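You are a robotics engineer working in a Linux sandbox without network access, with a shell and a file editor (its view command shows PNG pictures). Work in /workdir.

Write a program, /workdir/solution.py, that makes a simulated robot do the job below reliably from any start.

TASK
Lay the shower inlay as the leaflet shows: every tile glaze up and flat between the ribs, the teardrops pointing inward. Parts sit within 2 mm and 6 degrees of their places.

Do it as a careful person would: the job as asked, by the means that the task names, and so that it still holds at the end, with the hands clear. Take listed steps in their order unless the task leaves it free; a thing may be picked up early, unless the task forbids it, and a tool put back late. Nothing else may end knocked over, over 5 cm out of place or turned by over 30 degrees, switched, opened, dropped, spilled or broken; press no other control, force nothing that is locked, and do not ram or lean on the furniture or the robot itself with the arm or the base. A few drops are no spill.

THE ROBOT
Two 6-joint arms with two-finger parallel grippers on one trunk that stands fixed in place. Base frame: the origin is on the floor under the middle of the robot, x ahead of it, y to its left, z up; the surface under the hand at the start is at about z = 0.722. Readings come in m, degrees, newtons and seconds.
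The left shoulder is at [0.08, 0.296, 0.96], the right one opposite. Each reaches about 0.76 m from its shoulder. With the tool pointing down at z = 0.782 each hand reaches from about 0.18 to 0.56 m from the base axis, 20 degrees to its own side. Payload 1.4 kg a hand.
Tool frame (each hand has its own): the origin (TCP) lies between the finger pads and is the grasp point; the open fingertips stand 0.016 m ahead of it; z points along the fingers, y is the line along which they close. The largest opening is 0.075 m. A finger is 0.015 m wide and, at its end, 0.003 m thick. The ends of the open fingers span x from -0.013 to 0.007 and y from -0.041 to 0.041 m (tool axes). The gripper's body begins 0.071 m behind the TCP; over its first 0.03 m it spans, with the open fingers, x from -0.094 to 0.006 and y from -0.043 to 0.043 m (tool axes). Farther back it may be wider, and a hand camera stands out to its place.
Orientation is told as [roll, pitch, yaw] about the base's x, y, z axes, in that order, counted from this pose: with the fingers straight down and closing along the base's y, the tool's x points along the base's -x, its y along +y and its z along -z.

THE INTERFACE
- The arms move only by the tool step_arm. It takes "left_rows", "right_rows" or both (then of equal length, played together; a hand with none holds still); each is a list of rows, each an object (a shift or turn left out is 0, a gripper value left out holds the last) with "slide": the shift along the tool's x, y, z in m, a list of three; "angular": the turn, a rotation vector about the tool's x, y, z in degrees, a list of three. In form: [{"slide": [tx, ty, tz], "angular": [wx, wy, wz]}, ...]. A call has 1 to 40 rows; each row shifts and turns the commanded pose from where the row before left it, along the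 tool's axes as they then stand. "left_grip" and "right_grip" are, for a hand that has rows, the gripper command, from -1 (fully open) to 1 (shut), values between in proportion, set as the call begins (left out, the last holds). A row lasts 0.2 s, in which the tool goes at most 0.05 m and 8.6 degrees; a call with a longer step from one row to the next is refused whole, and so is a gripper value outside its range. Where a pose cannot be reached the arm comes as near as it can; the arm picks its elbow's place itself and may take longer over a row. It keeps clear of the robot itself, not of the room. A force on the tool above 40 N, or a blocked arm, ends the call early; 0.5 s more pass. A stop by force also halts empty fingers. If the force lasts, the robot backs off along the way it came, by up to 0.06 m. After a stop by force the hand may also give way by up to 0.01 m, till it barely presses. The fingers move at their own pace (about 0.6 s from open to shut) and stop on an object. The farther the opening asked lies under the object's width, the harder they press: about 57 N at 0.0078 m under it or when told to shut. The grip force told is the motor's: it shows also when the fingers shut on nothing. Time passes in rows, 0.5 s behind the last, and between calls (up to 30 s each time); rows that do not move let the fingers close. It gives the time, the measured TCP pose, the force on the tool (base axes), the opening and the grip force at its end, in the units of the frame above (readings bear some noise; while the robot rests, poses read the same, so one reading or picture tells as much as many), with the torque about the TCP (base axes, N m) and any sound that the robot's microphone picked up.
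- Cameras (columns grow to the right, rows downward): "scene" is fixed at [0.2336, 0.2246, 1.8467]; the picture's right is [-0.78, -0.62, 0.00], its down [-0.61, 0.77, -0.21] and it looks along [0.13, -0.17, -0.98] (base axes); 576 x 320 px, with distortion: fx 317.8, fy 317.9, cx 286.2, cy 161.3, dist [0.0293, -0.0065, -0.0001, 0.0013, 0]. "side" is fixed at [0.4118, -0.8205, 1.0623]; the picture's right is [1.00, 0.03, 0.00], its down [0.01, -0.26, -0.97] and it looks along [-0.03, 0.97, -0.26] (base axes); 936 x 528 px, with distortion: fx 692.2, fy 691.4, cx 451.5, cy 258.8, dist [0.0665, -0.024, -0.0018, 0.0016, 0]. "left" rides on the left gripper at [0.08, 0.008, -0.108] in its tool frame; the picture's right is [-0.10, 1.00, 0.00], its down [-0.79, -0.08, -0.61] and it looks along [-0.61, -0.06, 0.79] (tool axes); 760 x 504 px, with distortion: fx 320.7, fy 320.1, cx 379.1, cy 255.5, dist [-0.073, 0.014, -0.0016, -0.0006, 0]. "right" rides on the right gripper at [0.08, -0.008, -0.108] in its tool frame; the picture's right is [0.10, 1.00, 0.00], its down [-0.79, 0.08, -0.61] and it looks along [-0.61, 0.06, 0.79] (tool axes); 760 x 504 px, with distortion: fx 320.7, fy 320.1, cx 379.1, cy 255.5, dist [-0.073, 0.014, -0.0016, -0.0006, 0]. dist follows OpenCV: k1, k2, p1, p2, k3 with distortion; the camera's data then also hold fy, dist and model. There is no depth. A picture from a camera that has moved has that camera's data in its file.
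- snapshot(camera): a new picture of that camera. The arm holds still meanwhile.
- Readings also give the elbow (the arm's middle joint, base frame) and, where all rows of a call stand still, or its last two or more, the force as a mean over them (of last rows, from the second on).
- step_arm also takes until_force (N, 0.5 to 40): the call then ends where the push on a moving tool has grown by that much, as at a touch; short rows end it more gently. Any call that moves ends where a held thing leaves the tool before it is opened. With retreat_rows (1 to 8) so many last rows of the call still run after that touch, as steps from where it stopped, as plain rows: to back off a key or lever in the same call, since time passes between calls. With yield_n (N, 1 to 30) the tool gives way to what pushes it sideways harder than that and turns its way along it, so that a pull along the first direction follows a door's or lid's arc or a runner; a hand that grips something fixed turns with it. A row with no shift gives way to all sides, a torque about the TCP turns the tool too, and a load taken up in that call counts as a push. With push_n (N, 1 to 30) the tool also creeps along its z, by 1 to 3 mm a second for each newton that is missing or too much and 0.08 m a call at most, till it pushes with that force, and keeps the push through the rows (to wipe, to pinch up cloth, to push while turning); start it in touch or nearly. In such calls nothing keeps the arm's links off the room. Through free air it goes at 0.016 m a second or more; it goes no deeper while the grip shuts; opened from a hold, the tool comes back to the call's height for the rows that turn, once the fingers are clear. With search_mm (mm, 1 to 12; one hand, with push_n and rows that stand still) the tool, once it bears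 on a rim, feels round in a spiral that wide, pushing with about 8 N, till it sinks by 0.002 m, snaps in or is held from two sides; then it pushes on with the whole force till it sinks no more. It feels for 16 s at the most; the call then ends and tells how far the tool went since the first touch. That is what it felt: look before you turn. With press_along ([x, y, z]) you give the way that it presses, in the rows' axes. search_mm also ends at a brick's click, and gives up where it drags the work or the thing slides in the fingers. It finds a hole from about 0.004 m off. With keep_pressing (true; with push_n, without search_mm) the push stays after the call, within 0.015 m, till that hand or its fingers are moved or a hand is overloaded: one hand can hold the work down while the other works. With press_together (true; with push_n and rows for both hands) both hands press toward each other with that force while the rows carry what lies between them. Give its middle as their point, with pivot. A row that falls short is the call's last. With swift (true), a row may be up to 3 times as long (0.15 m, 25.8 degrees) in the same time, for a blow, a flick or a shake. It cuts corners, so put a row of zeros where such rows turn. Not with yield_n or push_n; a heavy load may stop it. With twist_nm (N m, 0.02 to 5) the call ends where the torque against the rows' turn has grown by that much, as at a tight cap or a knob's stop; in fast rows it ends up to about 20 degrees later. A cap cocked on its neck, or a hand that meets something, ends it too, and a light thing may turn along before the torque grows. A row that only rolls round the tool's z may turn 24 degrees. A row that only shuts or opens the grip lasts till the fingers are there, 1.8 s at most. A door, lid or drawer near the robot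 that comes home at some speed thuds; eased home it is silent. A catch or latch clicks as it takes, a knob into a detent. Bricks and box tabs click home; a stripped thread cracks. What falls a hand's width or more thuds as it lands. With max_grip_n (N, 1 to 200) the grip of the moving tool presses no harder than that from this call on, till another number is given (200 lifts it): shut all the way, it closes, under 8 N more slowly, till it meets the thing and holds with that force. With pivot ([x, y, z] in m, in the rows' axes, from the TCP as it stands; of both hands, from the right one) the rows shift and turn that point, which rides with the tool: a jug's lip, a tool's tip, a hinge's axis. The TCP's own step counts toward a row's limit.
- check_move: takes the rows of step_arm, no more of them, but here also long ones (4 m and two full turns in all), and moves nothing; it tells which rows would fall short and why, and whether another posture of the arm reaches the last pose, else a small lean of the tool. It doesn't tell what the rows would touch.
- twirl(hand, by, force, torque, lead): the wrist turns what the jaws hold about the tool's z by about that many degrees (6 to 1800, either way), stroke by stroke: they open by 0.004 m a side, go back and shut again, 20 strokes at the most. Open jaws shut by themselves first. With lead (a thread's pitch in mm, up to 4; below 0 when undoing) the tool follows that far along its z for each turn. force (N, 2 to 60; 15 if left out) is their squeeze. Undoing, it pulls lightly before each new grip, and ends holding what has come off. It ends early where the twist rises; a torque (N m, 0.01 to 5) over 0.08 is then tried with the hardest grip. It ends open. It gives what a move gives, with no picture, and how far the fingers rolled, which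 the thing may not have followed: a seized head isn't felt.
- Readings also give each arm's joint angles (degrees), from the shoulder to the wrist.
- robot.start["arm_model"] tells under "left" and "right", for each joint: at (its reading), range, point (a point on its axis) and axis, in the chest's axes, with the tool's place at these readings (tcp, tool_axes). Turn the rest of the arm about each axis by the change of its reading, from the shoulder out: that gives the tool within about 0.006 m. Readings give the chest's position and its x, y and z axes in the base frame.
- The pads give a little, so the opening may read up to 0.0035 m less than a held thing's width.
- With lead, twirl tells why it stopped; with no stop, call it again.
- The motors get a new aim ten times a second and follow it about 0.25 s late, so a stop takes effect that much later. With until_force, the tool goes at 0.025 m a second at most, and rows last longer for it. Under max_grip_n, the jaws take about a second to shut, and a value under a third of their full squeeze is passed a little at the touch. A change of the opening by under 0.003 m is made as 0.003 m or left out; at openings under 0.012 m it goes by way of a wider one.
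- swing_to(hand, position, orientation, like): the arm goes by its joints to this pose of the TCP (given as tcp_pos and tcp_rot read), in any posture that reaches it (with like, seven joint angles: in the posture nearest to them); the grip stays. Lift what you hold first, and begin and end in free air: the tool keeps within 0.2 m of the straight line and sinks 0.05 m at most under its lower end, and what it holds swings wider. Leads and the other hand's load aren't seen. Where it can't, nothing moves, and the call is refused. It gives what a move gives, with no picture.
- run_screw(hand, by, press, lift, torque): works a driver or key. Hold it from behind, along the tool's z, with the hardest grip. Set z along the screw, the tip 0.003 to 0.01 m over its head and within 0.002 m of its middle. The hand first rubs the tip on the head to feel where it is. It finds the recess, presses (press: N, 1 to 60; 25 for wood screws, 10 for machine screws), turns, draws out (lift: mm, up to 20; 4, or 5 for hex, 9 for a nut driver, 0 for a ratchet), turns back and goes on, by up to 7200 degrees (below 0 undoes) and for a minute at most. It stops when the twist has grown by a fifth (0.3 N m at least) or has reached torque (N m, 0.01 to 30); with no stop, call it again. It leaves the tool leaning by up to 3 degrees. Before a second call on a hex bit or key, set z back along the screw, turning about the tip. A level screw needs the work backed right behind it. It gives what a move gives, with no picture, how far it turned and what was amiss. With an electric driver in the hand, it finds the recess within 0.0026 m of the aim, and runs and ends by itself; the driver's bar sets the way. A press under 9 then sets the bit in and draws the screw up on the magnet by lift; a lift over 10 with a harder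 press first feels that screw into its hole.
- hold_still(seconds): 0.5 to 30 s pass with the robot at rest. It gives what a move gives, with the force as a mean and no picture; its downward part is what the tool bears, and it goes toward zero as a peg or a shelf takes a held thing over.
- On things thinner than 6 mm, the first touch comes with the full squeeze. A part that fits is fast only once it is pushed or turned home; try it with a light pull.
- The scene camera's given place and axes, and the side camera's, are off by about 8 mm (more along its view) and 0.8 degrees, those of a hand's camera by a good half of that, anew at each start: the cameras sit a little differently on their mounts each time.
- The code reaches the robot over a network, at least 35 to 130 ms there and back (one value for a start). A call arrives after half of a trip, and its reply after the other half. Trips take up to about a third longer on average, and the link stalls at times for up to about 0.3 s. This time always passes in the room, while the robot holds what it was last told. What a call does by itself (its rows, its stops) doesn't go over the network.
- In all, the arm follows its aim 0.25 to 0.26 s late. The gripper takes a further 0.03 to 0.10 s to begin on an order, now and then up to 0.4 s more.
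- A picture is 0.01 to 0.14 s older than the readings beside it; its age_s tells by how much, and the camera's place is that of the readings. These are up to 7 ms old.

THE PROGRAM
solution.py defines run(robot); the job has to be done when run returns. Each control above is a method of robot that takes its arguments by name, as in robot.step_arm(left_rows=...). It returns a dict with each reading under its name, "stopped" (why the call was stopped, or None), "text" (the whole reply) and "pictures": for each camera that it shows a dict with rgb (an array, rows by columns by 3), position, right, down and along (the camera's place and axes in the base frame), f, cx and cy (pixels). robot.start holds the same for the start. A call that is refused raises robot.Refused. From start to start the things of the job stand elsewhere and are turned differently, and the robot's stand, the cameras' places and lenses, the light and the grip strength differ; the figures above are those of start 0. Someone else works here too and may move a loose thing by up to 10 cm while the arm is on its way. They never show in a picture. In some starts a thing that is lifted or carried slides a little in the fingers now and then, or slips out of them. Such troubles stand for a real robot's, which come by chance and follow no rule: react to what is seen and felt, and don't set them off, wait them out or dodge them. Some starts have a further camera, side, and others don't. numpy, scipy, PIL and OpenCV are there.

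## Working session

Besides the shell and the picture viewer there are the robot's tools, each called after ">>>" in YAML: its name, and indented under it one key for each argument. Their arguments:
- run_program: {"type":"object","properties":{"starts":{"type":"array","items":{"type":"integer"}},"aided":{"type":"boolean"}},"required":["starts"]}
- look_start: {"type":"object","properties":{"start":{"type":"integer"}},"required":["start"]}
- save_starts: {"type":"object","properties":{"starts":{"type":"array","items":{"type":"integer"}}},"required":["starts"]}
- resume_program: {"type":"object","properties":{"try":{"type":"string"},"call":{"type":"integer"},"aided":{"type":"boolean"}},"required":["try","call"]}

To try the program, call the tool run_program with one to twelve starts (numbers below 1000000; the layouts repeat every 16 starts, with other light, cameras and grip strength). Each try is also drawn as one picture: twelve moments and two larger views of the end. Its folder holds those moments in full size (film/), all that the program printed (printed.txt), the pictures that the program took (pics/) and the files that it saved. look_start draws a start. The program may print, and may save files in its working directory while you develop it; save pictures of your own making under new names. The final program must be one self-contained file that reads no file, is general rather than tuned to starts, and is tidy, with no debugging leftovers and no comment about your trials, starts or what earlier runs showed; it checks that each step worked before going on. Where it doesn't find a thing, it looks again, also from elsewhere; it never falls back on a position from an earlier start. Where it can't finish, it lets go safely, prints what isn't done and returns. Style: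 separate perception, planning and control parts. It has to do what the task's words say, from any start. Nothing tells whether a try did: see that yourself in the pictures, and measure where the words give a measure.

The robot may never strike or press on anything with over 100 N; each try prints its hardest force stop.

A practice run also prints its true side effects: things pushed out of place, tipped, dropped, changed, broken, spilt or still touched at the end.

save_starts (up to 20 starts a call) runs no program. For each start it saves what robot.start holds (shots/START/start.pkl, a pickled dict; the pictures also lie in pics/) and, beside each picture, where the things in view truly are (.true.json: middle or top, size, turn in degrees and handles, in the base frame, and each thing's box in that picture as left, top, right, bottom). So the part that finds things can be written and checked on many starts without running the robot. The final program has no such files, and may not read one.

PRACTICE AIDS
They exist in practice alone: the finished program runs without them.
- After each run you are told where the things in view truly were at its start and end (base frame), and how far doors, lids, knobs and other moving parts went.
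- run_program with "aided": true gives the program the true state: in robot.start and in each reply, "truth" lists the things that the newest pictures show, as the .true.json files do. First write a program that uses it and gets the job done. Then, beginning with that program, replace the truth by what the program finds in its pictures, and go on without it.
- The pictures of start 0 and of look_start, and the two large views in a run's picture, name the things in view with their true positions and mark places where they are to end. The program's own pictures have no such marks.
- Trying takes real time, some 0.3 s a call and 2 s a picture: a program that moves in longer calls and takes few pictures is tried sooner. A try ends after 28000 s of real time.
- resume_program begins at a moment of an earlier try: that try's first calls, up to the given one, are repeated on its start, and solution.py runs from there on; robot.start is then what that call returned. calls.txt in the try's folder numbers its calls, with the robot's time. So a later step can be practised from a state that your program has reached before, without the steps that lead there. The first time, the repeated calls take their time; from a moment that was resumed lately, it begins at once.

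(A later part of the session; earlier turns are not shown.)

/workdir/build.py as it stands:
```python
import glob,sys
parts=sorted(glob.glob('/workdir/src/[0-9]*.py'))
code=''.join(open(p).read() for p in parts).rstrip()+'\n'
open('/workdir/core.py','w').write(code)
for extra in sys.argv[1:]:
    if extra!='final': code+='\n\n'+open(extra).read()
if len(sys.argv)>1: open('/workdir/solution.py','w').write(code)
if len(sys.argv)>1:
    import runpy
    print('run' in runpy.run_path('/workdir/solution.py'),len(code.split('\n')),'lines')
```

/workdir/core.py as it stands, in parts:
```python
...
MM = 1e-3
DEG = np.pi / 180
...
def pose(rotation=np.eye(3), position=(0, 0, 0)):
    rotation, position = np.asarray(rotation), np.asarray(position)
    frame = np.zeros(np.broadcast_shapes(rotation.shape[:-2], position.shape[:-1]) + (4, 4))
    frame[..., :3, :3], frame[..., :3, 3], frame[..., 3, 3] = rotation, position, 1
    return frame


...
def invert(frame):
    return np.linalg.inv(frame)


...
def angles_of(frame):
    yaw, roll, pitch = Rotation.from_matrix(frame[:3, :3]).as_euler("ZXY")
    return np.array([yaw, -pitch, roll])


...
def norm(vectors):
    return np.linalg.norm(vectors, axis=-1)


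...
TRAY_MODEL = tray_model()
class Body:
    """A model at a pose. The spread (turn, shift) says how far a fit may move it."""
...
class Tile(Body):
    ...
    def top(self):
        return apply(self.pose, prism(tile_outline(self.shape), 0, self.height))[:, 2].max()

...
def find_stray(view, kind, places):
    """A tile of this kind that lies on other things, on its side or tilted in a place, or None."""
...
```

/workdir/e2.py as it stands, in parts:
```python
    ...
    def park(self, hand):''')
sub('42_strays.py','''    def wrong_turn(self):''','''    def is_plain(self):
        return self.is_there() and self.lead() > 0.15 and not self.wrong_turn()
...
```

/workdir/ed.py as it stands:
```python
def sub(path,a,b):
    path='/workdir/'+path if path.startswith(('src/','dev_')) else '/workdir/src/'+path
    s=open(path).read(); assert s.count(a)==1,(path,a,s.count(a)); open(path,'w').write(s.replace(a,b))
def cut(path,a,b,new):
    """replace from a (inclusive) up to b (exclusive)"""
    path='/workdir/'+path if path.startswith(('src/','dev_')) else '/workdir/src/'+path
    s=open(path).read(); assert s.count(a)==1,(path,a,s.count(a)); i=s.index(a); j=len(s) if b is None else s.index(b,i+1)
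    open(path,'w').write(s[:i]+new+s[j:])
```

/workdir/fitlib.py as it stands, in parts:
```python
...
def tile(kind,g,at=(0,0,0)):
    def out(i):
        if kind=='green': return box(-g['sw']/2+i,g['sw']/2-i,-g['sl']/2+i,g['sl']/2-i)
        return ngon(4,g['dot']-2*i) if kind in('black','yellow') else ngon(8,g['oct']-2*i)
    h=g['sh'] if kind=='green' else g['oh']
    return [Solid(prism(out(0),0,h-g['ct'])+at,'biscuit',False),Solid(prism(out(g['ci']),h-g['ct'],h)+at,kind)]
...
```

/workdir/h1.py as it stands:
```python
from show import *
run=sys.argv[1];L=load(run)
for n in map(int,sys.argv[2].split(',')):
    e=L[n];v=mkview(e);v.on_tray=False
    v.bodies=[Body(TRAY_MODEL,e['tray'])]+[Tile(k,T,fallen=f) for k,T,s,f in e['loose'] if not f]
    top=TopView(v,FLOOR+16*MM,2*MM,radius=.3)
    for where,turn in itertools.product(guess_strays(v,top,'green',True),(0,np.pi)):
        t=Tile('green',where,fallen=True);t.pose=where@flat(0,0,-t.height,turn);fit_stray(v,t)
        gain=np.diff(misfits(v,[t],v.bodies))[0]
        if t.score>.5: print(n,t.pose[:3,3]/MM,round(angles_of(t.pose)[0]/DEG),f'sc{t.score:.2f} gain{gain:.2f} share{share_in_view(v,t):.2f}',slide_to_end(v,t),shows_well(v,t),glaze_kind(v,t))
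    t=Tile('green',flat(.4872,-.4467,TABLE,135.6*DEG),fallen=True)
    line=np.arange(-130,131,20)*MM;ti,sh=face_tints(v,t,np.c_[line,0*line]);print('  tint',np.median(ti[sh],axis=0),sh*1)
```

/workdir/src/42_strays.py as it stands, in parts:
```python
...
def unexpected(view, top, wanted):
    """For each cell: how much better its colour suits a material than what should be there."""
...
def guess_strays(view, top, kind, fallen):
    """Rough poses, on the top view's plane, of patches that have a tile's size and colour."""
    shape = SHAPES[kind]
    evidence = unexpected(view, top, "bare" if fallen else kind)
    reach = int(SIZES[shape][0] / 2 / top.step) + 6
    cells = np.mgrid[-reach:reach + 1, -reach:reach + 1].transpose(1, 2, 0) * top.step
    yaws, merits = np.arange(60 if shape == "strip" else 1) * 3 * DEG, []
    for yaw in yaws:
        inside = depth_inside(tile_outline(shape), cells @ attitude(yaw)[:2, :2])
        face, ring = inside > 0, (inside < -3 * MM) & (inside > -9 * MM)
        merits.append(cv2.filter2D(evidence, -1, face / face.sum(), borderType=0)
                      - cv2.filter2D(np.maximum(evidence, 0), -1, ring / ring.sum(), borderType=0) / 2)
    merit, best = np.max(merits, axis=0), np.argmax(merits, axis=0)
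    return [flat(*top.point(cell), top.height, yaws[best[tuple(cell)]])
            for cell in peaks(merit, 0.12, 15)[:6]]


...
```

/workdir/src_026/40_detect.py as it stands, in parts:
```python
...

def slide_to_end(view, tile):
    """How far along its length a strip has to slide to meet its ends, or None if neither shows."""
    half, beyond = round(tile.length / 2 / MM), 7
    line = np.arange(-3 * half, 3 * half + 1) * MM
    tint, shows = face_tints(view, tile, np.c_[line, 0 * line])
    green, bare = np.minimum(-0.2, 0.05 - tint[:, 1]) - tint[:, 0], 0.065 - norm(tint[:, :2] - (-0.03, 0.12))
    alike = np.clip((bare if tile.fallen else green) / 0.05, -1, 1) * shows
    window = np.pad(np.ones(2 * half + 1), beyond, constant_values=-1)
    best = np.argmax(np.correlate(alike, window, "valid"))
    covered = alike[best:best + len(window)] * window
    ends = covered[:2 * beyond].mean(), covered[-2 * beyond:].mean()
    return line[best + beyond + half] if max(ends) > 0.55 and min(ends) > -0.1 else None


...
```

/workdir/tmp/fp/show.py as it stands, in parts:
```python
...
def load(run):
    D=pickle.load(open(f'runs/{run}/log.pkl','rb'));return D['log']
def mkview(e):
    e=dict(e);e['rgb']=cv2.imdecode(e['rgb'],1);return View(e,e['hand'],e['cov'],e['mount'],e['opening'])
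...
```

```bash
cd /workdir && PYTHONPATH=. python - <<'E'
from ed import *
sub('42_strays.py','''    evidence = unexpected(view, top, "bare" if fallen else kind)
''','''    evidence = bareness(top.tints) * top.valid if fallen else unexpected(view, top, kind)
''')
sub('40_detect.py','''def slide_to_end(view, tile):
''','''def bareness(tint):
    """From -1 to 1: how like a tile's unglazed side a tint is."""
    return np.clip((0.065 - norm(tint[..., :2] - (-0.03, 0.11))) / 0.04, -1, 1)


def slide_to_end(view, tile):
''')
cut('40_detect.py','    green, bare = np.minimum','    window =','''    green = np.clip((np.minimum(-0.2, 0.05 - tint[:, 1]) - tint[:, 0]) / 0.05, -1, 1)
    alike = (bareness(tint) if tile.fallen else green) * shows
''')
E
python build.py; python h1.py 027_start42 36,37,39,44,45,46,47,48,49,50 2>/dev/null | grep -v nan; grep -n 'def tints' -A12 src/30_vision.py; grep -n 'wood' src/30_vision.py
```

```text
36 [ 493.58 -449.95  722.03] 136 sc0.67 gain1.63 share0.81 None True None
36 [ 473.41 -430.83  722.04] 136 sc0.70 gain1.57 share0.84 None True None
36 [ 452.8  -409.4   726.86] 136 sc0.81 gain1.34 share0.69 None False None
36 [ 452.32 -407.88  727.32] -44 sc0.52 gain0.60 share0.69 None False None
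  tint [-0.03  0.1   0.14] [0 0 0 0 1 1 1 1 1 1 1 0 0 0]
37 [ 487.24 -446.14  722.01] 135 sc0.99 gain1.33 share0.88 0.001 True None
37 [ 480.5  -435.49  722.02] -44 sc0.55 gain1.35 share0.94 -0.001 True None
  tint [-0.03  0.09  0.17] [0 0 0 1 1 1 1 1 1 1 1 1 1 1]
39 [ 487.26 -446.73  722.01] 136 sc0.74 gain0.46 share0.12 0.002 False None
  tint [-0.02  0.09  0.16] [0 0 0 0 0 0 0 0 0 0 0 1 1 1]
45 [ 488.78 -445.73  722.02] 136 sc0.94 gain1.10 share0.50 0.0 True None
45 [ 491.2  -443.55  721.98] -44 sc0.69 gain0.87 share0.47 0.0 True None
  tint [-0.03  0.09  0.06] [1 1 1 1 1 1 1 0 0 0 0 0 0 0]
50 [ 486.53 -446.26  722.  ] 136 sc0.57 gain0.55 share0.62 0.001 False None
50 [ 484.47 -444.21  722.  ] 135 sc0.52 gain0.52 share0.62 -0.002 False None
  tint [-0.02  0.1   0.18] [0 0 0 0 0 0 1 1 1 1 1 1 1 1]
20:def tints(rgb):
21-    """Logarithms of red over green, of blue over green and of green."""
22-    red, green, blue = np.moveaxis(np.log(np.maximum(rgb, 0, dtype=np.float32) + 8), -1, 0)
23-    return np.stack([red - green, blue - green, green], -1)
24-
25-
26-def wood_tint(rgb):
27-    samples, tint = tints(rgb), tints(np.array(COLOURS["wood"]))
28-    for width in (0.15, 0.12, 0.1, 0.08):
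29-        near = samples[norm(samples[:, :2] - tint[:2]) < width]
30-        tint = np.median(near, axis=0) if len(near) > 200 else tint
31-    return tint
32-
--
74:    def tints_at(self, points):
75-        """The tints, less the wood's, at a list of points, and which of these points show."""
76-        pixels = self.pixels_of(points)
77-        return tints(pick_pixels(self.rgb, pixels[:, None])[:, 0]) - self.wood, self.is_free(pixels)
78-
79-    def _beside_gripper(self):
80-        covered = np.zeros(self.rgb.shape[:2], np.uint8)
81-        covered[[0, -1]] = covered[:, [0, -1]] = 1
82-        half = max(self.opening / 2 + 25 * MM, 50 * MM)
83-        body = np.array([[-4 * MM, -half, 70 * MM], [-4 * MM, half, 70 * MM],
84-                         [60 * MM, half, 110 * MM], [60 * MM, -half, 110 * MM]])
85-        for outline in finger_outlines(self.opening) + [body]:
86-            if outline is not body:
26:def wood_tint(rgb):
27:    samples, tint = tints(rgb), tints(np.array(COLOURS["wood"]))
50:        self.wood = wood_tint(self.rgb[::6, ::6][self.free[::6, ::6]])
75:        """The tints, less the wood's, at a list of points, and which of these points show."""
77:        return tints(pick_pixels(self.rgb, pixels[:, None])[:, 0]) - self.wood, self.is_free(pixels)
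126:    return np.array([solid.material for solid, _ in solids] + [MATERIALS.index("wood")])[hit]
196:    glazed, on_wood = np.isin(edges.inside, GLAZES), edges.outside == MATERIALS.index("wood")
199:    outside[glazed & on_wood] *= np.clip(beyond[:, :1] / outside[:, :1], 0.2, 1.4)[glazed & on_wood]
201:    near = np.flatnonzero(glazed & ~on_wood)
```

```bash
cd /workdir && cat > h2.py <<'E'
from show import *
import re
for run in sys.argv[1:]:
    L=load(run);txt=open(f'runs/{run}/log.txt').read()
    for m in re.finditer(r'STRAY green! \[(.*?)\] \[(.*?)\] (\S+) loose (\d+)',txt):
        n=int(m[4]);e=L[n];v=mkview(e);v.on_tray=False
        v.bodies=[Body(TRAY_MODEL,e['tray'])]+[Tile(k,T,fallen=f) for k,T,s,f in e['loose'][:-1]]
        t=find_stray(v,'green',[]);old=e['tray'][:3,3]/MM+e['tray'][:3,:3]@np.array(m[1].split(),float)
        print(run,n,'old',old.round(0),m[3],'new',t and (t.fallen,(t.pose[:3,3]/MM).round(0),round(t.score,2),round(angles_of(invert(e['tray'])@t.pose)[0]/DEG)),m[2].split()[0])
E
(python h2.py 025_start32 025_start34 025_start41 025_start42 > tmp/a.txt 2>&1 &  python h2.py 027_start32 027_start34 027_start41 027_start42 > tmp/b.txt 2>&1; wait); cat tmp/a.txt tmp/b.txt | sed 's/array//; s/np.float64//' | cut -c1-150
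```

```text
025_start32 13 old [ 403. -297.  722.] 0.96 new (True, ([ 403., -297.,  722.]), (0.96), 44) 44.48
025_start32 33 old [ 406. -288.  722.] 0.87 new (True, ([ 406., -288.,  722.]), (0.87), -2) -1.88
025_start32 43 old [ 408. -289.  722.] 0.92 new None -1.79
025_start32 47 old [ 408. -289.  722.] 0.94 new (True, ([ 408., -289.,  722.]), (0.93), -2) -1.81
025_start32 55 old [ 532. -288.  722.] 0.99 new (True, ([ 532., -288.,  722.]), (0.99), -2) -2.02
025_start32 68 old [ 459. -345.  722.] 0.94 new (True, ([ 459., -345.,  722.]), (0.93), 135) 134.53
025_start34 11 old [471. 535. 722.] 0.98 new (True, ([471., 535., 722.]), (0.98), -176) -176.01
025_start34 44 old [408. 535. 722.] 0.93 new (True, ([408., 535., 722.]), (0.93), -177) -177.12
025_start34 49 old [406. 534. 722.] 0.94 new (True, ([406., 534., 722.]), (0.9), -177) -177.14
025_start34 54 old [404. 533. 722.] 0.83 new (True, ([404., 533., 722.]), (0.82), -177) -177.38
025_start34 67 old [579. 475. 722.] 1.00 new (True, ([579., 475., 722.]), (1.0), -41) -40.74
025_start41 34 old [ 471. -442.  722.] 0.89 new (True, ([ 471., -442.,  722.]), (0.89), 0) -0.33
025_start41 52 old [ 539. -491.  722.] 0.83 new (True, ([ 539., -491.,  722.]), (0.83), 1) 0.73
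025_start41 54 old [ 540. -490.  722.] 0.82 new (True, ([ 540., -490.,  722.]), (0.79), 1) 0.89
025_start41 62 old [ 474. -289.  722.] 0.92 new (True, ([ 474., -289.,  722.]), (0.92), 1) 0.63
025_start41 64 old [ 473. -292.  722.] 0.87 new (True, ([ 473., -292.,  722.]), (0.86), 0) 0.44
025_start41 69 old [ 474. -292.  722.] 0.92 new (True, ([ 474., -292.,  722.]), (0.92), 0) 0.29
025_start41 71 old [ 473. -292.  722.] 0.93 new (True, ([ 473., -292.,  722.]), (0.92), 0) 0.3
025_start41 85 old [ 521. -430.  722.] 0.78 new (True, ([ 521., -430.,  722.]), (0.78), -91) -90.99
025_start42 14 old [ 439. -447.  722.] 0.88 new (True, ([ 439., -447.,  722.]), (0.88), -1) -1.38
025_start42 47 old [ 476. -401.  722.] 0.95 new (True, ([ 476., -401.,  722.]), (0.95), -1) -1.23
027_start32 11 old [ 401. -296.  722.] 0.79 new (True, ([ 401., -297.,  722.]), (0.79), 44) 44.16
027_start32 31 old [ 408. -287.  722.] 0.92 new (True, ([ 397., -286.,  722.]), (0.8), -3) -2.74
027_start32 44 old [ 530. -382.  722.] 0.92 new (True, ([ 530., -382.,  722.]), (0.92), 179) 179.46
027_start34 17 old [469. 534. 722.] 0.87 new (True, ([469., 534., 722.]), (0.86), -177) -176.51
027_start34 28 old [ 605. -184.  728.] 0.86 new (True, ([ 605., -184.,  728.]), (0.9), -101) -100.99
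027_start34 37 old [ 599. -230.  722.] 0.83 new (True, ([ 607., -198.,  722.]), (0.83), -100) -100.44
027_start34 39 old [ 608. -189.  722.] 0.91 new (True, ([ 608., -189.,  722.]), (0.92), -100) -100.41
027_start34 48 old [ 462. -368.  722.] 0.98 new (True, ([ 462., -368.,  722.]), (0.97), -177) -176.66
027_start34 90 old [ 413. -340.  722.] 0.86 new (True, ([ 413., -340.,  722.]), (0.86), -179) -178.92
027_start34 104 old [ 529. -364.  722.] 0.96 new (True, ([ 529., -364.,  722.]), (0.96), 3) 2.68
027_start41 18 old [ 471. -444.  722.] 0.91 new (True, ([ 471., -443.,  722.]), (0.91), 0) -0.17
027_start41 45 old [ 479. -375.  722.] 0.98 new (True, ([ 496., -358.,  722.]), (0.98), 45) 45.47
027_start41 47 old [ 493. -361.  722.] 0.88 new (True, ([ 493., -361.,  722.]), (0.87), 45) 45.49
027_start42 13 old [ 437. -448.  722.] 0.90 new (True, ([ 437., -448.,  722.]), (0.89), 0) -0.35
027_start42 88 old [ 487. -447.  722.] 0.96 new (True, ([ 487., -447.,  722.]), (0.96), 136) 135.88
```

```bash
cd /workdir && cp -r src src_027 && python build.py dev_common.py
```

```text
True 2705 lines
```

>>> run_program:
  starts: [50,51,52,53,54,55,56,57,58,59,60,61]

```text
start 50: the program ran to its end; ended at 957 s after 618 calls; force stops 0; side effects: none; picture: runs/028_start50/film.png
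truly, at the start (base frame, m): teardrop tile middle [0.315, -0.192, 0.727], turned -179.0 degrees; white octagon tile middle [0.536, -0.096, 0.727], turned 18.0 degrees; white octagon tile middle [0.398, 0.371, 0.727], turned -89.0 degrees; teardrop tile middle [0.265, 0.261, 0.727], turned 100.0 degrees; white octagon tile middle [0.272, -0.108, 0.727], turned -88.0 degrees; red octagon tile middle [0.545, -0.206, 0.727], turned -84.0 degrees; red octagon tile middle [0.285, 0.348, 0.727], turned -177.0 degrees; white octagon tile middle [0.424, -0.105, 0.727], turned -99.0 degrees; teardrop tile middle [0.472, 0.255, 0.727], turned 1.0 degrees; white octagon tile middle [0.384, 0.284, 0.727], turned -100.0 degrees; white octagon tile middle [0.529, 0.39, 0.727], turned -92.0 degrees; teardrop tile middle [0.449, -0.206, 0.727], turned -89.0 degrees; black dot tile middle [0.374, -0.23, 0.727], turned -109.0 degrees; yellow dot tile middle [0.47, 0.383, 0.727], turned -17.0 degrees; black dot tile middle [0.384, -0.287, 0.727], turned -120.0 degrees; black dot tile middle [0.459, 0.479, 0.727], turned -64.0 degrees
truly, at the end (base frame, m): teardrop tile middle [0.407, 0.023, 0.739], turned 129.0 degrees; white octagon tile middle [0.413, 0.08, 0.739], turned -6.0 degrees; white octagon tile middle [0.306, 0.15, 0.739], turned -96.0 degrees; teardrop tile middle [0.425, 0.194, 0.739], turned -141.0 degrees; white octagon tile middle [0.35, 0.03, 0.739], turned -96.0 degrees; red octagon tile middle [0.357, 0.086, 0.739], turned -51.0 degrees; red octagon tile middle [0.362, 0.143, 0.739], turned 174.0 degrees; white octagon tile middle [0.3, 0.092, 0.739], turned -95.0 degrees; teardrop tile middle [0.312, 0.206, 0.739], turned -51.0 degrees; white octagon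 tile middle [0.419, 0.136, 0.739], turned -96.0 degrees; white octagon tile middle [0.368, 0.2, 0.739], turned -96.0 degrees; teardrop tile middle [0.293, 0.036, 0.739], turned 39.0 degrees; black dot tile middle [0.325, 0.061, 0.739], turned -141.0 degrees; yellow dot tile middle [0.387, 0.111, 0.739], turned -52.0 degrees; black dot tile middle [0.381, 0.056, 0.739], turned -141.0 degrees; black dot tile middle [0.394, 0.168, 0.739], turned -51.0 degrees
The inlay is laid.

start 51: the program ran to its end; ended at 796 s after 513 calls; force stops 0; side effects: none; picture: runs/028_start51/film.png
truly, at the start (base frame, m): teardrop tile middle [0.26, -0.304, 0.727], turned -47.0 degrees; white octagon tile middle [0.521, -0.102, 0.727], turned -60.0 degrees; white octagon tile middle [0.332, 0.296, 0.727], turned -79.0 degrees; teardrop tile middle [0.237, 0.179, 0.727], turned 112.0 degrees; white octagon tile middle [0.23, -0.215, 0.727], turned -94.0 degrees; red octagon tile middle [0.507, -0.312, 0.727], turned -129.0 degrees; red octagon tile middle [0.232, 0.27, 0.727], turned -109.0 degrees; white octagon tile middle [0.448, -0.223, 0.727], turned -66.0 degrees; teardrop tile middle [0.546, 0.132, 0.727], turned 152.0 degrees; white octagon tile middle [0.404, 0.165, 0.727], turned -77.0 degrees; white octagon tile middle [0.424, 0.262, 0.727], turned -102.0 degrees; teardrop tile middle [0.318, -0.206, 0.727], turned -103.0 degrees; black dot tile middle [0.42, -0.337, 0.727], turned -51.0 degrees; yellow dot tile middle [0.385, 0.367, 0.727], turned -54.0 degrees; black dot tile middle [0.209, -0.397, 0.727], turned -64.0 degrees; black dot tile middle [0.302, 0.383, 0.727], turned -99.0 degrees
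truly, at the end (base frame, m): teardrop tile middle [0.293, 0.075, 0.739], turned -42.0 degrees; white octagon tile middle [0.408, -0.039, 0.739], turned -45.0 degrees; white octagon tile middle [0.293, 0.019, 0.739], turned -90.0 degrees; teardrop tile middle [0.293, -0.096, 0.739], turned 45.0 degrees; white octagon tile middle [0.293, -0.038, 0.739], turned -90.0 degrees; red octagon tile middle [0.35, -0.039, 0.739], turned -135.0 degrees; red octagon tile middle [0.35, 0.018, 0.739], turned -135.0 degrees; white octagon tile middle [0.35, -0.096, 0.739], turned -44.0 degrees; teardrop tile middle [0.408, 0.075, 0.739], turned -135.0 degrees; white octagon tile middle [0.407, 0.018, 0.739], turned -90.0 degrees; white octagon tile middle [0.35, 0.076, 0.739], turned -90.0 degrees; teardrop tile middle [0.407, -0.096, 0.739], turned 135.0 degrees; black dot tile middle [0.378, 0.047, 0.739], turned -45.0 degrees; yellow dot tile middle [0.379, -0.01, 0.739], turned -45.0 degrees; black dot tile middle [0.322, -0.068, 0.739], turned -45.0 degrees; black dot tile middle [0.322, 0.047, 0.739], turned -135.0 degrees
The inlay is laid.

start 52: the program ran to its end; ended at 948 s after 586 calls; force stops 0; side effects: none; picture: runs/028_start52/film.png
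truly, at the start (base frame, m): teardrop tile middle [0.281, -0.165, 0.727], turned -178.0 degrees; white octagon tile middle [0.477, -0.042, 0.727], turned -103.0 degrees; white octagon tile middle [0.409, 0.445, 0.727], turned -89.0 degrees; teardrop tile middle [0.298, 0.318, 0.727], turned 57.0 degrees; white octagon tile middle [0.265, -0.086, 0.727], turned -100.0 degrees; red octagon tile middle [0.502, -0.148, 0.727], turned -88.0 degrees; red octagon tile middle [0.32, 0.428, 0.727], turned 150.0 degrees; white octagon tile middle [0.365, -0.033, 0.727], turned -83.0 degrees; teardrop tile middle [0.495, 0.317, 0.727], turned -161.0 degrees; white octagon tile middle [0.383, 0.34, 0.727], turned -80.0 degrees; white octagon tile middle [0.531, 0.418, 0.727], turned -96.0 degrees; teardrop tile middle [0.377, -0.149, 0.727], turned 19.0 degrees; black dot tile middle [0.374, -0.261, 0.727], turned -76.0 degrees; yellow dot tile middle [0.473, 0.451, 0.727], turned -108.0 degrees; black dot tile middle [0.423, -0.26, 0.727], turned -108.0 degrees; black dot tile middle [0.483, 0.507, 0.727], turned 22.0 degrees
truly, at the end (base frame, m): teardrop tile middle [0.457, 0.054, 0.739], turned 135.0 degrees; white octagon tile middle [0.4, 0.054, 0.739], turned -90.0 degrees; white octagon tile middle [0.4, 0.226, 0.739], turned -135.0 degrees; teardrop tile middle [0.343, 0.226, 0.739], turned -45.0 degrees; white octagon tile middle [0.343, 0.111, 0.739], turned -90.0 degrees; red octagon tile middle [0.4, 0.112, 0.739], turned -90.0 degrees; red octagon tile middle [0.399, 0.168, 0.739], turned 135.0 degrees; white octagon tile middle [0.457, 0.169, 0.739], turned -90.0 degrees; teardrop tile middle [0.457, 0.225, 0.739], turned -135.0 degrees; white octagon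 tile middle [0.343, 0.168, 0.739], turned -90.0 degrees; white octagon tile middle [0.457, 0.111, 0.739], turned -90.0 degrees; teardrop tile middle [0.342, 0.054, 0.739], turned 44.0 degrees; black dot tile middle [0.371, 0.083, 0.739], turned -45.0 degrees; yellow dot tile middle [0.429, 0.14, 0.739], turned -135.0 degrees; black dot tile middle [0.371, 0.198, 0.739], turned -135.0 degrees; black dot tile middle [0.428, 0.197, 0.739], turned 45.0 degrees
The inlay is laid.

start 53: the program ran to its end; ended at 1085 s after 635 calls; force stops 0; side effects: none; picture: runs/028_start53/film.png
truly, at the start (base frame, m): teardrop tile middle [0.331, -0.307, 0.727], turned -155.0 degrees; white octagon tile middle [0.559, -0.183, 0.727], turned -100.0 degrees; white octagon tile middle [0.434, 0.263, 0.727], turned -83.0 degrees; teardrop tile middle [0.343, 0.17, 0.727], turned 107.0 degrees; white octagon tile middle [0.317, -0.178, 0.727], turned -87.0 degrees; red octagon tile middle [0.552, -0.31, 0.727], turned -111.0 degrees; red octagon tile middle [0.331, 0.272, 0.727], turned -78.0 degrees; white octagon tile middle [0.474, -0.187, 0.727], turned -68.0 degrees; teardrop tile middle [0.532, 0.183, 0.727], turned 169.0 degrees; white octagon tile middle [0.425, 0.185, 0.727], turned -101.0 degrees; white octagon tile middle [0.552, 0.268, 0.727], turned -95.0 degrees; teardrop tile middle [0.438, -0.275, 0.727], turned -76.0 degrees; black dot tile middle [0.44, -0.347, 0.727], turned -62.0 degrees; yellow dot tile middle [0.443, 0.374, 0.727], turned 150.0 degrees; black dot tile middle [0.411, -0.394, 0.727], turned -99.0 degrees; black dot tile middle [0.495, 0.37, 0.727], turned -27.0 degrees
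truly, at the end (base frame, m): teardrop tile middle [0.507, -0.096, 0.739], turned 135.0 degrees; white octagon tile middle [0.45, -0.095, 0.739], turned -90.0 degrees; white octagon tile middle [0.393, 0.018, 0.739], turned -90.0 degrees; teardrop tile middle [0.393, -0.096, 0.739], turned 45.0 degrees; white octagon tile middle [0.394, -0.038, 0.739], turned -90.0 degrees; red octagon tile middle [0.45, -0.038, 0.739], turned -90.0 degrees; red octagon tile middle [0.45, 0.019, 0.739], turned -90.0 degrees; white octagon tile middle [0.508, -0.039, 0.739], turned -45.0 degrees; teardrop tile middle [0.507, 0.076, 0.739], turned -135.0 degrees; white octagon tile middle [0.507, 0.018, 0.739], turned -135.0 degrees; white octagon tile middle [0.45, 0.076, 0.739], turned -90.0 degrees; teardrop tile middle [0.394, 0.075, 0.739], turned -45.0 degrees; black dot tile middle [0.421, 0.047, 0.739], turned -45.0 degrees; yellow dot tile middle [0.422, -0.01, 0.739], turned 135.0 degrees; black dot tile middle [0.422, -0.067, 0.739], turned -135.0 degrees; black dot tile middle [0.479, 0.048, 0.739], turned -45.0 degrees
The inlay is laid.

start 54: the program ran to its end; ended at 1239 s after 809 calls; force stops 2, the hardest at 40 N; side effects: none; picture: runs/028_start54/film.png
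truly, at the start (base frame, m): teardrop tile middle [0.413, -0.135, 0.727], turned 167.0 degrees; white octagon tile middle [0.621, -0.064, 0.727], turned -86.0 degrees; white octagon tile middle [0.501, 0.435, 0.727], turned -98.0 degrees; teardrop tile middle [0.397, 0.332, 0.727], turned -53.0 degrees; white octagon tile middle [0.395, -0.043, 0.727], turned -100.0 degrees; red octagon tile middle [0.569, -0.155, 0.727], turned -100.0 degrees; red octagon tile middle [0.396, 0.417, 0.727], turned -79.0 degrees; white octagon tile middle [0.518, -0.062, 0.727], turned -106.0 degrees; teardrop tile middle [0.581, 0.345, 0.727], turned -172.0 degrees; white octagon tile middle [0.498, 0.307, 0.727], turned -94.0 degrees; white octagon tile middle [0.669, 0.38, 0.727], turned -80.0 degrees; teardrop tile middle [0.491, -0.165, 0.727], turned -96.0 degrees; black dot tile middle [0.512, -0.226, 0.727], turned -79.0 degrees; yellow dot tile middle [0.416, 0.481, 0.727], turned -89.0 degrees; black dot tile middle [0.371, -0.232, 0.727], turned -120.0 degrees; black dot tile middle [0.585, 0.531, 0.727], turned -81.0 degrees
truly, at the end (base frame, m): teardrop tile middle [0.522, -0.008, 0.739], turned 122.0 degrees; white octagon tile middle [0.424, 0.073, 0.739], turned -103.0 degrees; white octagon tile middle [0.548, 0.103, 0.739], turned -103.0 degrees; teardrop tile middle [0.449, 0.184, 0.739], turned -58.0 degrees; white octagon tile middle [0.466, 0.005, 0.739], turned -103.0 degrees; red octagon tile middle [0.48, 0.06, 0.739], turned -103.0 degrees; red octagon tile middle [0.491, 0.115, 0.739], turned -103.0 degrees; white octagon tile middle [0.436, 0.128, 0.739], turned -103.0 degrees; teardrop tile middle [0.561, 0.158, 0.739], turned -148.0 degrees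; white octagon tile middle [0.505, 0.171, 0.739], turned -103.0 degrees; white octagon tile middle [0.535, 0.047, 0.739], turned -57.0 degrees; teardrop tile middle [0.411, 0.017, 0.739], turned 34.0 degrees; black dot tile middle [0.501, 0.026, 0.739], turned -58.0 degrees; yellow dot tile middle [0.458, 0.094, 0.739], turned -58.0 degrees; black dot tile middle [0.446, 0.038, 0.739], turned -148.0 degrees; black dot tile middle [0.527, 0.137, 0.739], turned -58.0 degrees
The inlay is laid.

start 55: the program ran to its end; ended at 852 s after 559 calls; force stops 0; side effects: none; picture: runs/028_start55/film.png
truly, at the start (base frame, m): teardrop tile middle [0.35, -0.211, 0.727], turned -162.0 degrees; white octagon tile middle [0.538, -0.085, 0.727], turned 134.0 degrees; white octagon tile middle [0.449, 0.388, 0.727], turned 45.0 degrees; teardrop tile middle [0.341, 0.274, 0.727], turned 105.0 degrees; white octagon tile middle [0.35, -0.092, 0.727], turned -66.0 degrees; red octagon tile middle [0.636, -0.138, 0.727], turned -126.0 degrees; red octagon tile middle [0.324, 0.392, 0.727], turned -78.0 degrees; white octagon tile middle [0.443, -0.081, 0.727], turned -79.0 degrees; teardrop tile middle [0.535, 0.267, 0.727], turned -116.0 degrees; white octagon tile middle [0.441, 0.282, 0.727], turned -82.0 degrees; white octagon tile middle [0.56, 0.392, 0.727], turned 30.0 degrees; teardrop tile middle [0.458, -0.199, 0.727], turned -93.0 degrees; black dot tile middle [0.551, -0.302, 0.727], turned -83.0 degrees; yellow dot tile middle [0.522, 0.496, 0.727], turned -57.0 degrees; black dot tile middle [0.399, -0.289, 0.727], turned -102.0 degrees; black dot tile middle [0.455, 0.487, 0.727], turned -115.0 degrees
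truly, at the end (base frame, m): teardrop tile middle [0.507, 0.004, 0.739], turned 134.0 degrees; white octagon tile middle [0.45, 0.005, 0.739], turned 135.0 degrees; white octagon tile middle [0.393, 0.118, 0.739], turned 46.0 degrees; teardrop tile middle [0.393, 0.175, 0.739], turned -45.0 degrees; white octagon tile middle [0.507, 0.062, 0.739], turned -45.0 degrees; red octagon tile middle [0.45, 0.061, 0.739], turned -90.0 degrees; red octagon tile middle [0.45, 0.119, 0.739], turned -90.0 degrees; white octagon tile middle [0.393, 0.061, 0.739], turned -89.0 degrees; teardrop tile middle [0.507, 0.175, 0.739], turned -134.0 degrees; white octagon tile middle [0.45, 0.175, 0.739], turned -89.0 degrees; white octagon tile middle [0.507, 0.118, 0.739], turned 45.0 degrees; teardrop tile middle [0.393, 0.004, 0.739], turned 45.0 degrees; black dot tile middle [0.422, 0.033, 0.739], turned -45.0 degrees; yellow dot tile middle [0.422, 0.09, 0.739], turned -45.0 degrees; black dot tile middle [0.422, 0.146, 0.739], turned -135.0 degrees; black dot tile middle [0.478, 0.147, 0.739], turned -135.0 degrees
The inlay is laid.

start 56: the program ran to its end; ended at 1054 s after 698 calls; force stops 0; side effects: none; picture: runs/028_start56/film.png
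truly, at the start (base frame, m): teardrop tile middle [0.412, -0.213, 0.727], turned 6.0 degrees; white octagon tile middle [0.613, -0.099, 0.727], turned -92.0 degrees; white octagon tile middle [0.496, 0.368, 0.727], turned -78.0 degrees; teardrop tile middle [0.367, 0.28, 0.727], turned 102.0 degrees; white octagon tile middle [0.369, -0.09, 0.727], turned -81.0 degrees; red octagon tile middle [0.58, -0.184, 0.727], turned -80.0 degrees; red octagon tile middle [0.359, 0.386, 0.727], turned -100.0 degrees; white octagon tile middle [0.475, -0.076, 0.727], turned -86.0 degrees; teardrop tile middle [0.578, 0.268, 0.727], turned -152.0 degrees; white octagon tile middle [0.472, 0.281, 0.727], turned -98.0 degrees; white octagon tile middle [0.582, 0.377, 0.727], turned -121.0 degrees; teardrop tile middle [0.5, -0.194, 0.727], turned -96.0 degrees; black dot tile middle [0.531, -0.27, 0.727], turned 170.0 degrees; yellow dot tile middle [0.54, 0.497, 0.727], turned -104.0 degrees; black dot tile middle [0.35, -0.19, 0.727], turned -56.0 degrees; black dot tile middle [0.452, 0.459, 0.727], turned -131.0 degrees
truly, at the end (base frame, m): teardrop tile middle [0.557, 0.005, 0.739], turned 135.0 degrees; white octagon tile middle [0.443, 0.061, 0.739], turned -89.0 degrees; white octagon tile middle [0.443, 0.119, 0.739], turned -90.0 degrees; teardrop tile middle [0.443, 0.176, 0.739], turned -45.0 degrees; white octagon tile middle [0.558, 0.118, 0.739], turned -89.0 degrees; red octagon tile middle [0.5, 0.061, 0.739], turned -90.0 degrees; red octagon tile middle [0.5, 0.118, 0.739], turned -90.0 degrees; white octagon tile middle [0.501, 0.004, 0.739], turned -45.0 degrees; teardrop tile middle [0.557, 0.176, 0.739], turned -135.0 degrees; white octagon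 tile middle [0.557, 0.062, 0.739], turned -136.0 degrees; white octagon tile middle [0.5, 0.176, 0.739], turned -135.0 degrees; teardrop tile middle [0.443, 0.004, 0.739], turned 45.0 degrees; black dot tile middle [0.472, 0.033, 0.739], turned -133.0 degrees; yellow dot tile middle [0.528, 0.09, 0.739], turned -135.0 degrees; black dot tile middle [0.529, 0.147, 0.739], turned -45.0 degrees; black dot tile middle [0.472, 0.148, 0.739], turned -136.0 degrees
The inlay is laid.

start 57: the program ran to its end; ended at 857 s after 599 calls; force stops 0; side effects: none; picture: runs/028_start57/film.png
truly, at the start (base frame, m): teardrop tile middle [0.227, -0.229, 0.727], turned -180.0 degrees; white octagon tile middle [0.529, -0.036, 0.727], turned -62.0 degrees; white octagon tile middle [0.339, 0.34, 0.727], turned -82.0 degrees; teardrop tile middle [0.215, 0.222, 0.727], turned 98.0 degrees; white octagon tile middle [0.243, -0.141, 0.727], turned -98.0 degrees; red octagon tile middle [0.457, -0.144, 0.727], turned -102.0 degrees; red octagon tile middle [0.242, 0.324, 0.727], turned -107.0 degrees; white octagon tile middle [0.348, -0.146, 0.727], turned -98.0 degrees; teardrop tile middle [0.448, 0.242, 0.727], turned -175.0 degrees; white octagon tile middle [0.325, 0.226, 0.727], turned -160.0 degrees; white octagon tile middle [0.442, 0.34, 0.727], turned -103.0 degrees; teardrop tile middle [0.474, -0.243, 0.727], turned -92.0 degrees; black dot tile middle [0.362, -0.274, 0.727], turned -50.0 degrees; yellow dot tile middle [0.381, 0.41, 0.727], turned -96.0 degrees; black dot tile middle [0.234, -0.337, 0.727], turned -77.0 degrees; black dot tile middle [0.418, 0.445, 0.727], turned -89.0 degrees
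truly, at the end (base frame, m): teardrop tile middle [0.406, -0.047, 0.739], turned 135.0 degrees; white octagon tile middle [0.407, 0.01, 0.739], turned -45.0 degrees; white octagon tile middle [0.349, 0.125, 0.739], turned -90.0 degrees; teardrop tile middle [0.292, -0.046, 0.739], turned 45.0 degrees; white octagon tile middle [0.293, 0.011, 0.739], turned -90.0 degrees; red octagon tile middle [0.35, 0.011, 0.739], turned -90.0 degrees; red octagon tile middle [0.349, 0.068, 0.739], turned -90.0 degrees; white octagon tile middle [0.349, -0.046, 0.739], turned -91.0 degrees; teardrop tile middle [0.407, 0.125, 0.739], turned -135.0 degrees; white octagon tile middle [0.293, 0.068, 0.739], turned 180.0 degrees; white octagon tile middle [0.406, 0.067, 0.739], turned -90.0 degrees; teardrop tile middle [0.292, 0.125, 0.739], turned -45.0 degrees; black dot tile middle [0.321, -0.018, 0.739], turned -43.0 degrees; yellow dot tile middle [0.379, 0.039, 0.739], turned -135.0 degrees; black dot tile middle [0.321, 0.097, 0.739], turned -135.0 degrees; black dot tile middle [0.378, 0.096, 0.739], turned -45.0 degrees
The inlay is laid.

start 58: the program ran to its end; ended at 828 s after 546 calls; force stops 0; side effects: none; picture: runs/028_start58/film.png
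truly, at the start (base frame, m): teardrop tile middle [0.279, -0.264, 0.727], turned 177.0 degrees; white octagon tile middle [0.495, -0.123, 0.727], turned -85.0 degrees; white octagon tile middle [0.393, 0.333, 0.727], turned 114.0 degrees; teardrop tile middle [0.293, 0.241, 0.727], turned 119.0 degrees; white octagon tile middle [0.33, -0.135, 0.727], turned -106.0 degrees; red octagon tile middle [0.504, -0.227, 0.727], turned -105.0 degrees; red octagon tile middle [0.3, 0.325, 0.727], turned -101.0 degrees; white octagon tile middle [0.41, -0.179, 0.727], turned 96.0 degrees; teardrop tile middle [0.527, 0.229, 0.727], turned -169.0 degrees; white octagon tile middle [0.43, 0.248, 0.727], turned -98.0 degrees; white octagon tile middle [0.517, 0.332, 0.727], turned -92.0 degrees; teardrop tile middle [0.368, -0.263, 0.727], turned 160.0 degrees; black dot tile middle [0.377, -0.341, 0.727], turned -84.0 degrees; yellow dot tile middle [0.399, 0.44, 0.727], turned -79.0 degrees; black dot tile middle [0.276, -0.206, 0.727], turned -129.0 degrees; black dot tile middle [0.53, 0.394, 0.727], turned -118.0 degrees
truly, at the end (base frame, m): teardrop tile middle [0.457, -0.046, 0.739], turned 136.0 degrees; white octagon tile middle [0.4, -0.046, 0.739], turned -89.0 degrees; white octagon tile middle [0.342, 0.068, 0.739], turned 135.0 degrees; teardrop tile middle [0.457, 0.125, 0.739], turned -136.0 degrees; white octagon tile middle [0.457, 0.011, 0.739], turned -89.0 degrees; red octagon tile middle [0.4, 0.012, 0.739], turned -90.0 degrees; red octagon tile middle [0.4, 0.069, 0.739], turned -91.0 degrees; white octagon tile middle [0.343, 0.011, 0.739], turned 91.0 degrees; teardrop tile middle [0.343, 0.125, 0.739], turned -43.0 degrees; white octagon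 tile middle [0.4, 0.126, 0.739], turned -90.0 degrees; white octagon tile middle [0.457, 0.068, 0.739], turned -90.0 degrees; teardrop tile middle [0.343, -0.046, 0.739], turned 45.0 degrees; black dot tile middle [0.372, -0.017, 0.739], turned -44.0 degrees; yellow dot tile middle [0.428, 0.04, 0.739], turned -44.0 degrees; black dot tile middle [0.371, 0.097, 0.739], turned -135.0 degrees; black dot tile middle [0.429, 0.096, 0.739], turned -135.0 degrees
The inlay is laid.

start 59: the program ran to its end; ended at 1006 s after 653 calls; force stops 0; side effects: none; picture: runs/028_start59/film.png
truly, at the start (base frame, m): teardrop tile middle [0.377, -0.33, 0.727], turned 156.0 degrees; white octagon tile middle [0.586, -0.246, 0.727], turned -134.0 degrees; white octagon tile middle [0.51, 0.223, 0.727], turned -85.0 degrees; teardrop tile middle [0.359, 0.12, 0.727], turned 87.0 degrees; white octagon tile middle [0.416, -0.228, 0.727], turned 162.0 degrees; red octagon tile middle [0.582, -0.33, 0.727], turned -90.0 degrees; red octagon tile middle [0.41, 0.219, 0.727], turned -97.0 degrees; white octagon tile middle [0.499, -0.231, 0.727], turned -74.0 degrees; teardrop tile middle [0.583, 0.136, 0.727], turned 167.0 degrees; white octagon tile middle [0.438, 0.115, 0.727], turned -99.0 degrees; white octagon tile middle [0.672, 0.125, 0.727], turned -126.0 degrees; teardrop tile middle [0.507, -0.356, 0.727], turned -82.0 degrees; black dot tile middle [0.447, -0.329, 0.727], turned -81.0 degrees; yellow dot tile middle [0.573, 0.206, 0.727], turned 128.0 degrees; black dot tile middle [0.375, -0.392, 0.727], turned -88.0 degrees; black dot tile middle [0.605, 0.298, 0.727], turned 106.0 degrees
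truly, at the end (base frame, m): teardrop tile middle [0.557, -0.146, 0.739], turned 135.0 degrees; white octagon tile middle [0.5, -0.145, 0.739], turned -135.0 degrees; white octagon tile middle [0.442, -0.032, 0.739], turned -90.0 degrees; teardrop tile middle [0.443, -0.145, 0.739], turned 45.0 degrees; white octagon tile middle [0.557, -0.088, 0.739], turned -180.0 degrees; red octagon tile middle [0.5, -0.088, 0.739], turned -89.0 degrees; red octagon tile middle [0.5, -0.032, 0.739], turned -90.0 degrees; white octagon tile middle [0.443, -0.088, 0.739], turned -89.0 degrees; teardrop tile middle [0.557, 0.025, 0.739], turned -134.0 degrees; white octagon tile middle [0.5, 0.026, 0.739], turned -136.0 degrees; white octagon tile middle [0.557, -0.031, 0.739], turned -135.0 degrees; teardrop tile middle [0.443, 0.025, 0.739], turned -45.0 degrees; black dot tile middle [0.472, -0.003, 0.739], turned -47.0 degrees; yellow dot tile middle [0.528, -0.06, 0.739], turned 135.0 degrees; black dot tile middle [0.471, -0.116, 0.739], turned -45.0 degrees; black dot tile middle [0.528, -0.003, 0.739], turned 45.0 degrees
The inlay is laid.

start 60: the program ran to its end; ended at 934 s after 574 calls; force stops 0; side effects: none; picture: runs/028_start60/film.png
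truly, at the start (base frame, m): teardrop tile middle [0.266, -0.347, 0.727], turned -174.0 degrees; white octagon tile middle [0.475, -0.248, 0.727], turned -80.0 degrees; white octagon tile middle [0.348, 0.244, 0.727], turned -83.0 degrees; teardrop tile middle [0.24, 0.123, 0.727], turned 55.0 degrees; white octagon tile middle [0.281, -0.233, 0.727], turned -83.0 degrees; red octagon tile middle [0.459, -0.33, 0.727], turned -88.0 degrees; red octagon tile middle [0.212, 0.239, 0.727], turned -96.0 degrees; white octagon tile middle [0.369, -0.23, 0.727], turned 17.0 degrees; teardrop tile middle [0.423, 0.126, 0.727], turned -166.0 degrees; white octagon tile middle [0.337, 0.159, 0.727], turned -88.0 degrees; white octagon tile middle [0.439, 0.205, 0.727], turned -98.0 degrees; teardrop tile middle [0.369, -0.35, 0.727], turned 142.0 degrees; black dot tile middle [0.31, -0.428, 0.727], turned -74.0 degrees; yellow dot tile middle [0.468, 0.333, 0.727], turned -114.0 degrees; black dot tile middle [0.2, -0.281, 0.727], turned -136.0 degrees; black dot tile middle [0.358, 0.313, 0.727], turned 36.0 degrees
truly, at the end (base frame, m): teardrop tile middle [0.407, 0.026, 0.739], turned -135.0 degrees; white octagon tile middle [0.407, -0.032, 0.739], turned -91.0 degrees; white octagon tile middle [0.293, -0.031, 0.739], turned -90.0 degrees; teardrop tile middle [0.293, -0.146, 0.739], turned 45.0 degrees; white octagon tile middle [0.349, -0.146, 0.739], turned -90.0 degrees; red octagon tile middle [0.35, -0.088, 0.739], turned -90.0 degrees; red octagon tile middle [0.35, -0.032, 0.739], turned -180.0 degrees; white octagon tile middle [0.406, -0.089, 0.739], turned 0.0 degrees; teardrop tile middle [0.293, 0.025, 0.739], turned -47.0 degrees; white octagon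 tile middle [0.35, 0.025, 0.739], turned -89.0 degrees; white octagon tile middle [0.293, -0.089, 0.739], turned -90.0 degrees; teardrop tile middle [0.407, -0.145, 0.739], turned 135.0 degrees; black dot tile middle [0.322, -0.118, 0.739], turned -45.0 degrees; yellow dot tile middle [0.379, -0.061, 0.739], turned -135.0 degrees; black dot tile middle [0.321, -0.003, 0.739], turned -138.0 degrees; black dot tile middle [0.378, -0.004, 0.739], turned 45.0 degrees
The inlay is laid.

start 61: the program ran to its end; ended at 1004 s after 676 calls; force stops 0; side effects: none; picture: runs/028_start61/film.png
truly, at the start (base frame, m): teardrop tile middle [0.403, -0.315, 0.727], turned -166.0 degrees; white octagon tile middle [0.604, -0.211, 0.727], turned -85.0 degrees; white octagon tile middle [0.492, 0.261, 0.727], turned -92.0 degrees; teardrop tile middle [0.38, 0.166, 0.727], turned -79.0 degrees; white octagon tile middle [0.364, -0.175, 0.727], turned -87.0 degrees; red octagon tile middle [0.59, -0.326, 0.727], turned -88.0 degrees; red octagon tile middle [0.366, 0.292, 0.727], turned -172.0 degrees; white octagon tile middle [0.513, -0.218, 0.727], turned -71.0 degrees; teardrop tile middle [0.597, 0.156, 0.727], turned 171.0 degrees; white octagon tile middle [0.513, 0.16, 0.727], turned -85.0 degrees; white octagon tile middle [0.583, 0.265, 0.727], turned -132.0 degrees; teardrop tile middle [0.506, -0.305, 0.727], turned -151.0 degrees; black dot tile middle [0.47, -0.38, 0.727], turned -96.0 degrees; yellow dot tile middle [0.427, 0.299, 0.727], turned -64.0 degrees; black dot tile middle [0.365, -0.409, 0.727], turned -175.0 degrees; black dot tile middle [0.48, 0.364, 0.727], turned -133.0 degrees
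truly, at the end (base frame, m): teardrop tile middle [0.443, -0.096, 0.739], turned 46.0 degrees; white octagon tile middle [0.557, -0.039, 0.739], turned -90.0 degrees; white octagon tile middle [0.5, 0.076, 0.739], turned -135.0 degrees; teardrop tile middle [0.443, 0.075, 0.739], turned -45.0 degrees; white octagon tile middle [0.443, -0.038, 0.739], turned -91.0 degrees; red octagon tile middle [0.5, -0.039, 0.739], turned -90.0 degrees; red octagon tile middle [0.5, 0.019, 0.739], turned 135.0 degrees; white octagon tile middle [0.499, -0.096, 0.739], turned -90.0 degrees; teardrop tile middle [0.557, 0.076, 0.739], turned -136.0 degrees; white octagon tile middle [0.443, 0.019, 0.739], turned -90.0 degrees; white octagon tile middle [0.557, 0.019, 0.739], turned -135.0 degrees; teardrop tile middle [0.557, -0.095, 0.739], turned 134.0 degrees; black dot tile middle [0.528, -0.067, 0.739], turned -45.0 degrees; yellow dot tile middle [0.472, -0.01, 0.739], turned -135.0 degrees; black dot tile middle [0.471, -0.067, 0.739], turned -136.0 degrees; black dot tile middle [0.471, 0.047, 0.739], turned -135.0 degrees
The inlay is laid.
```

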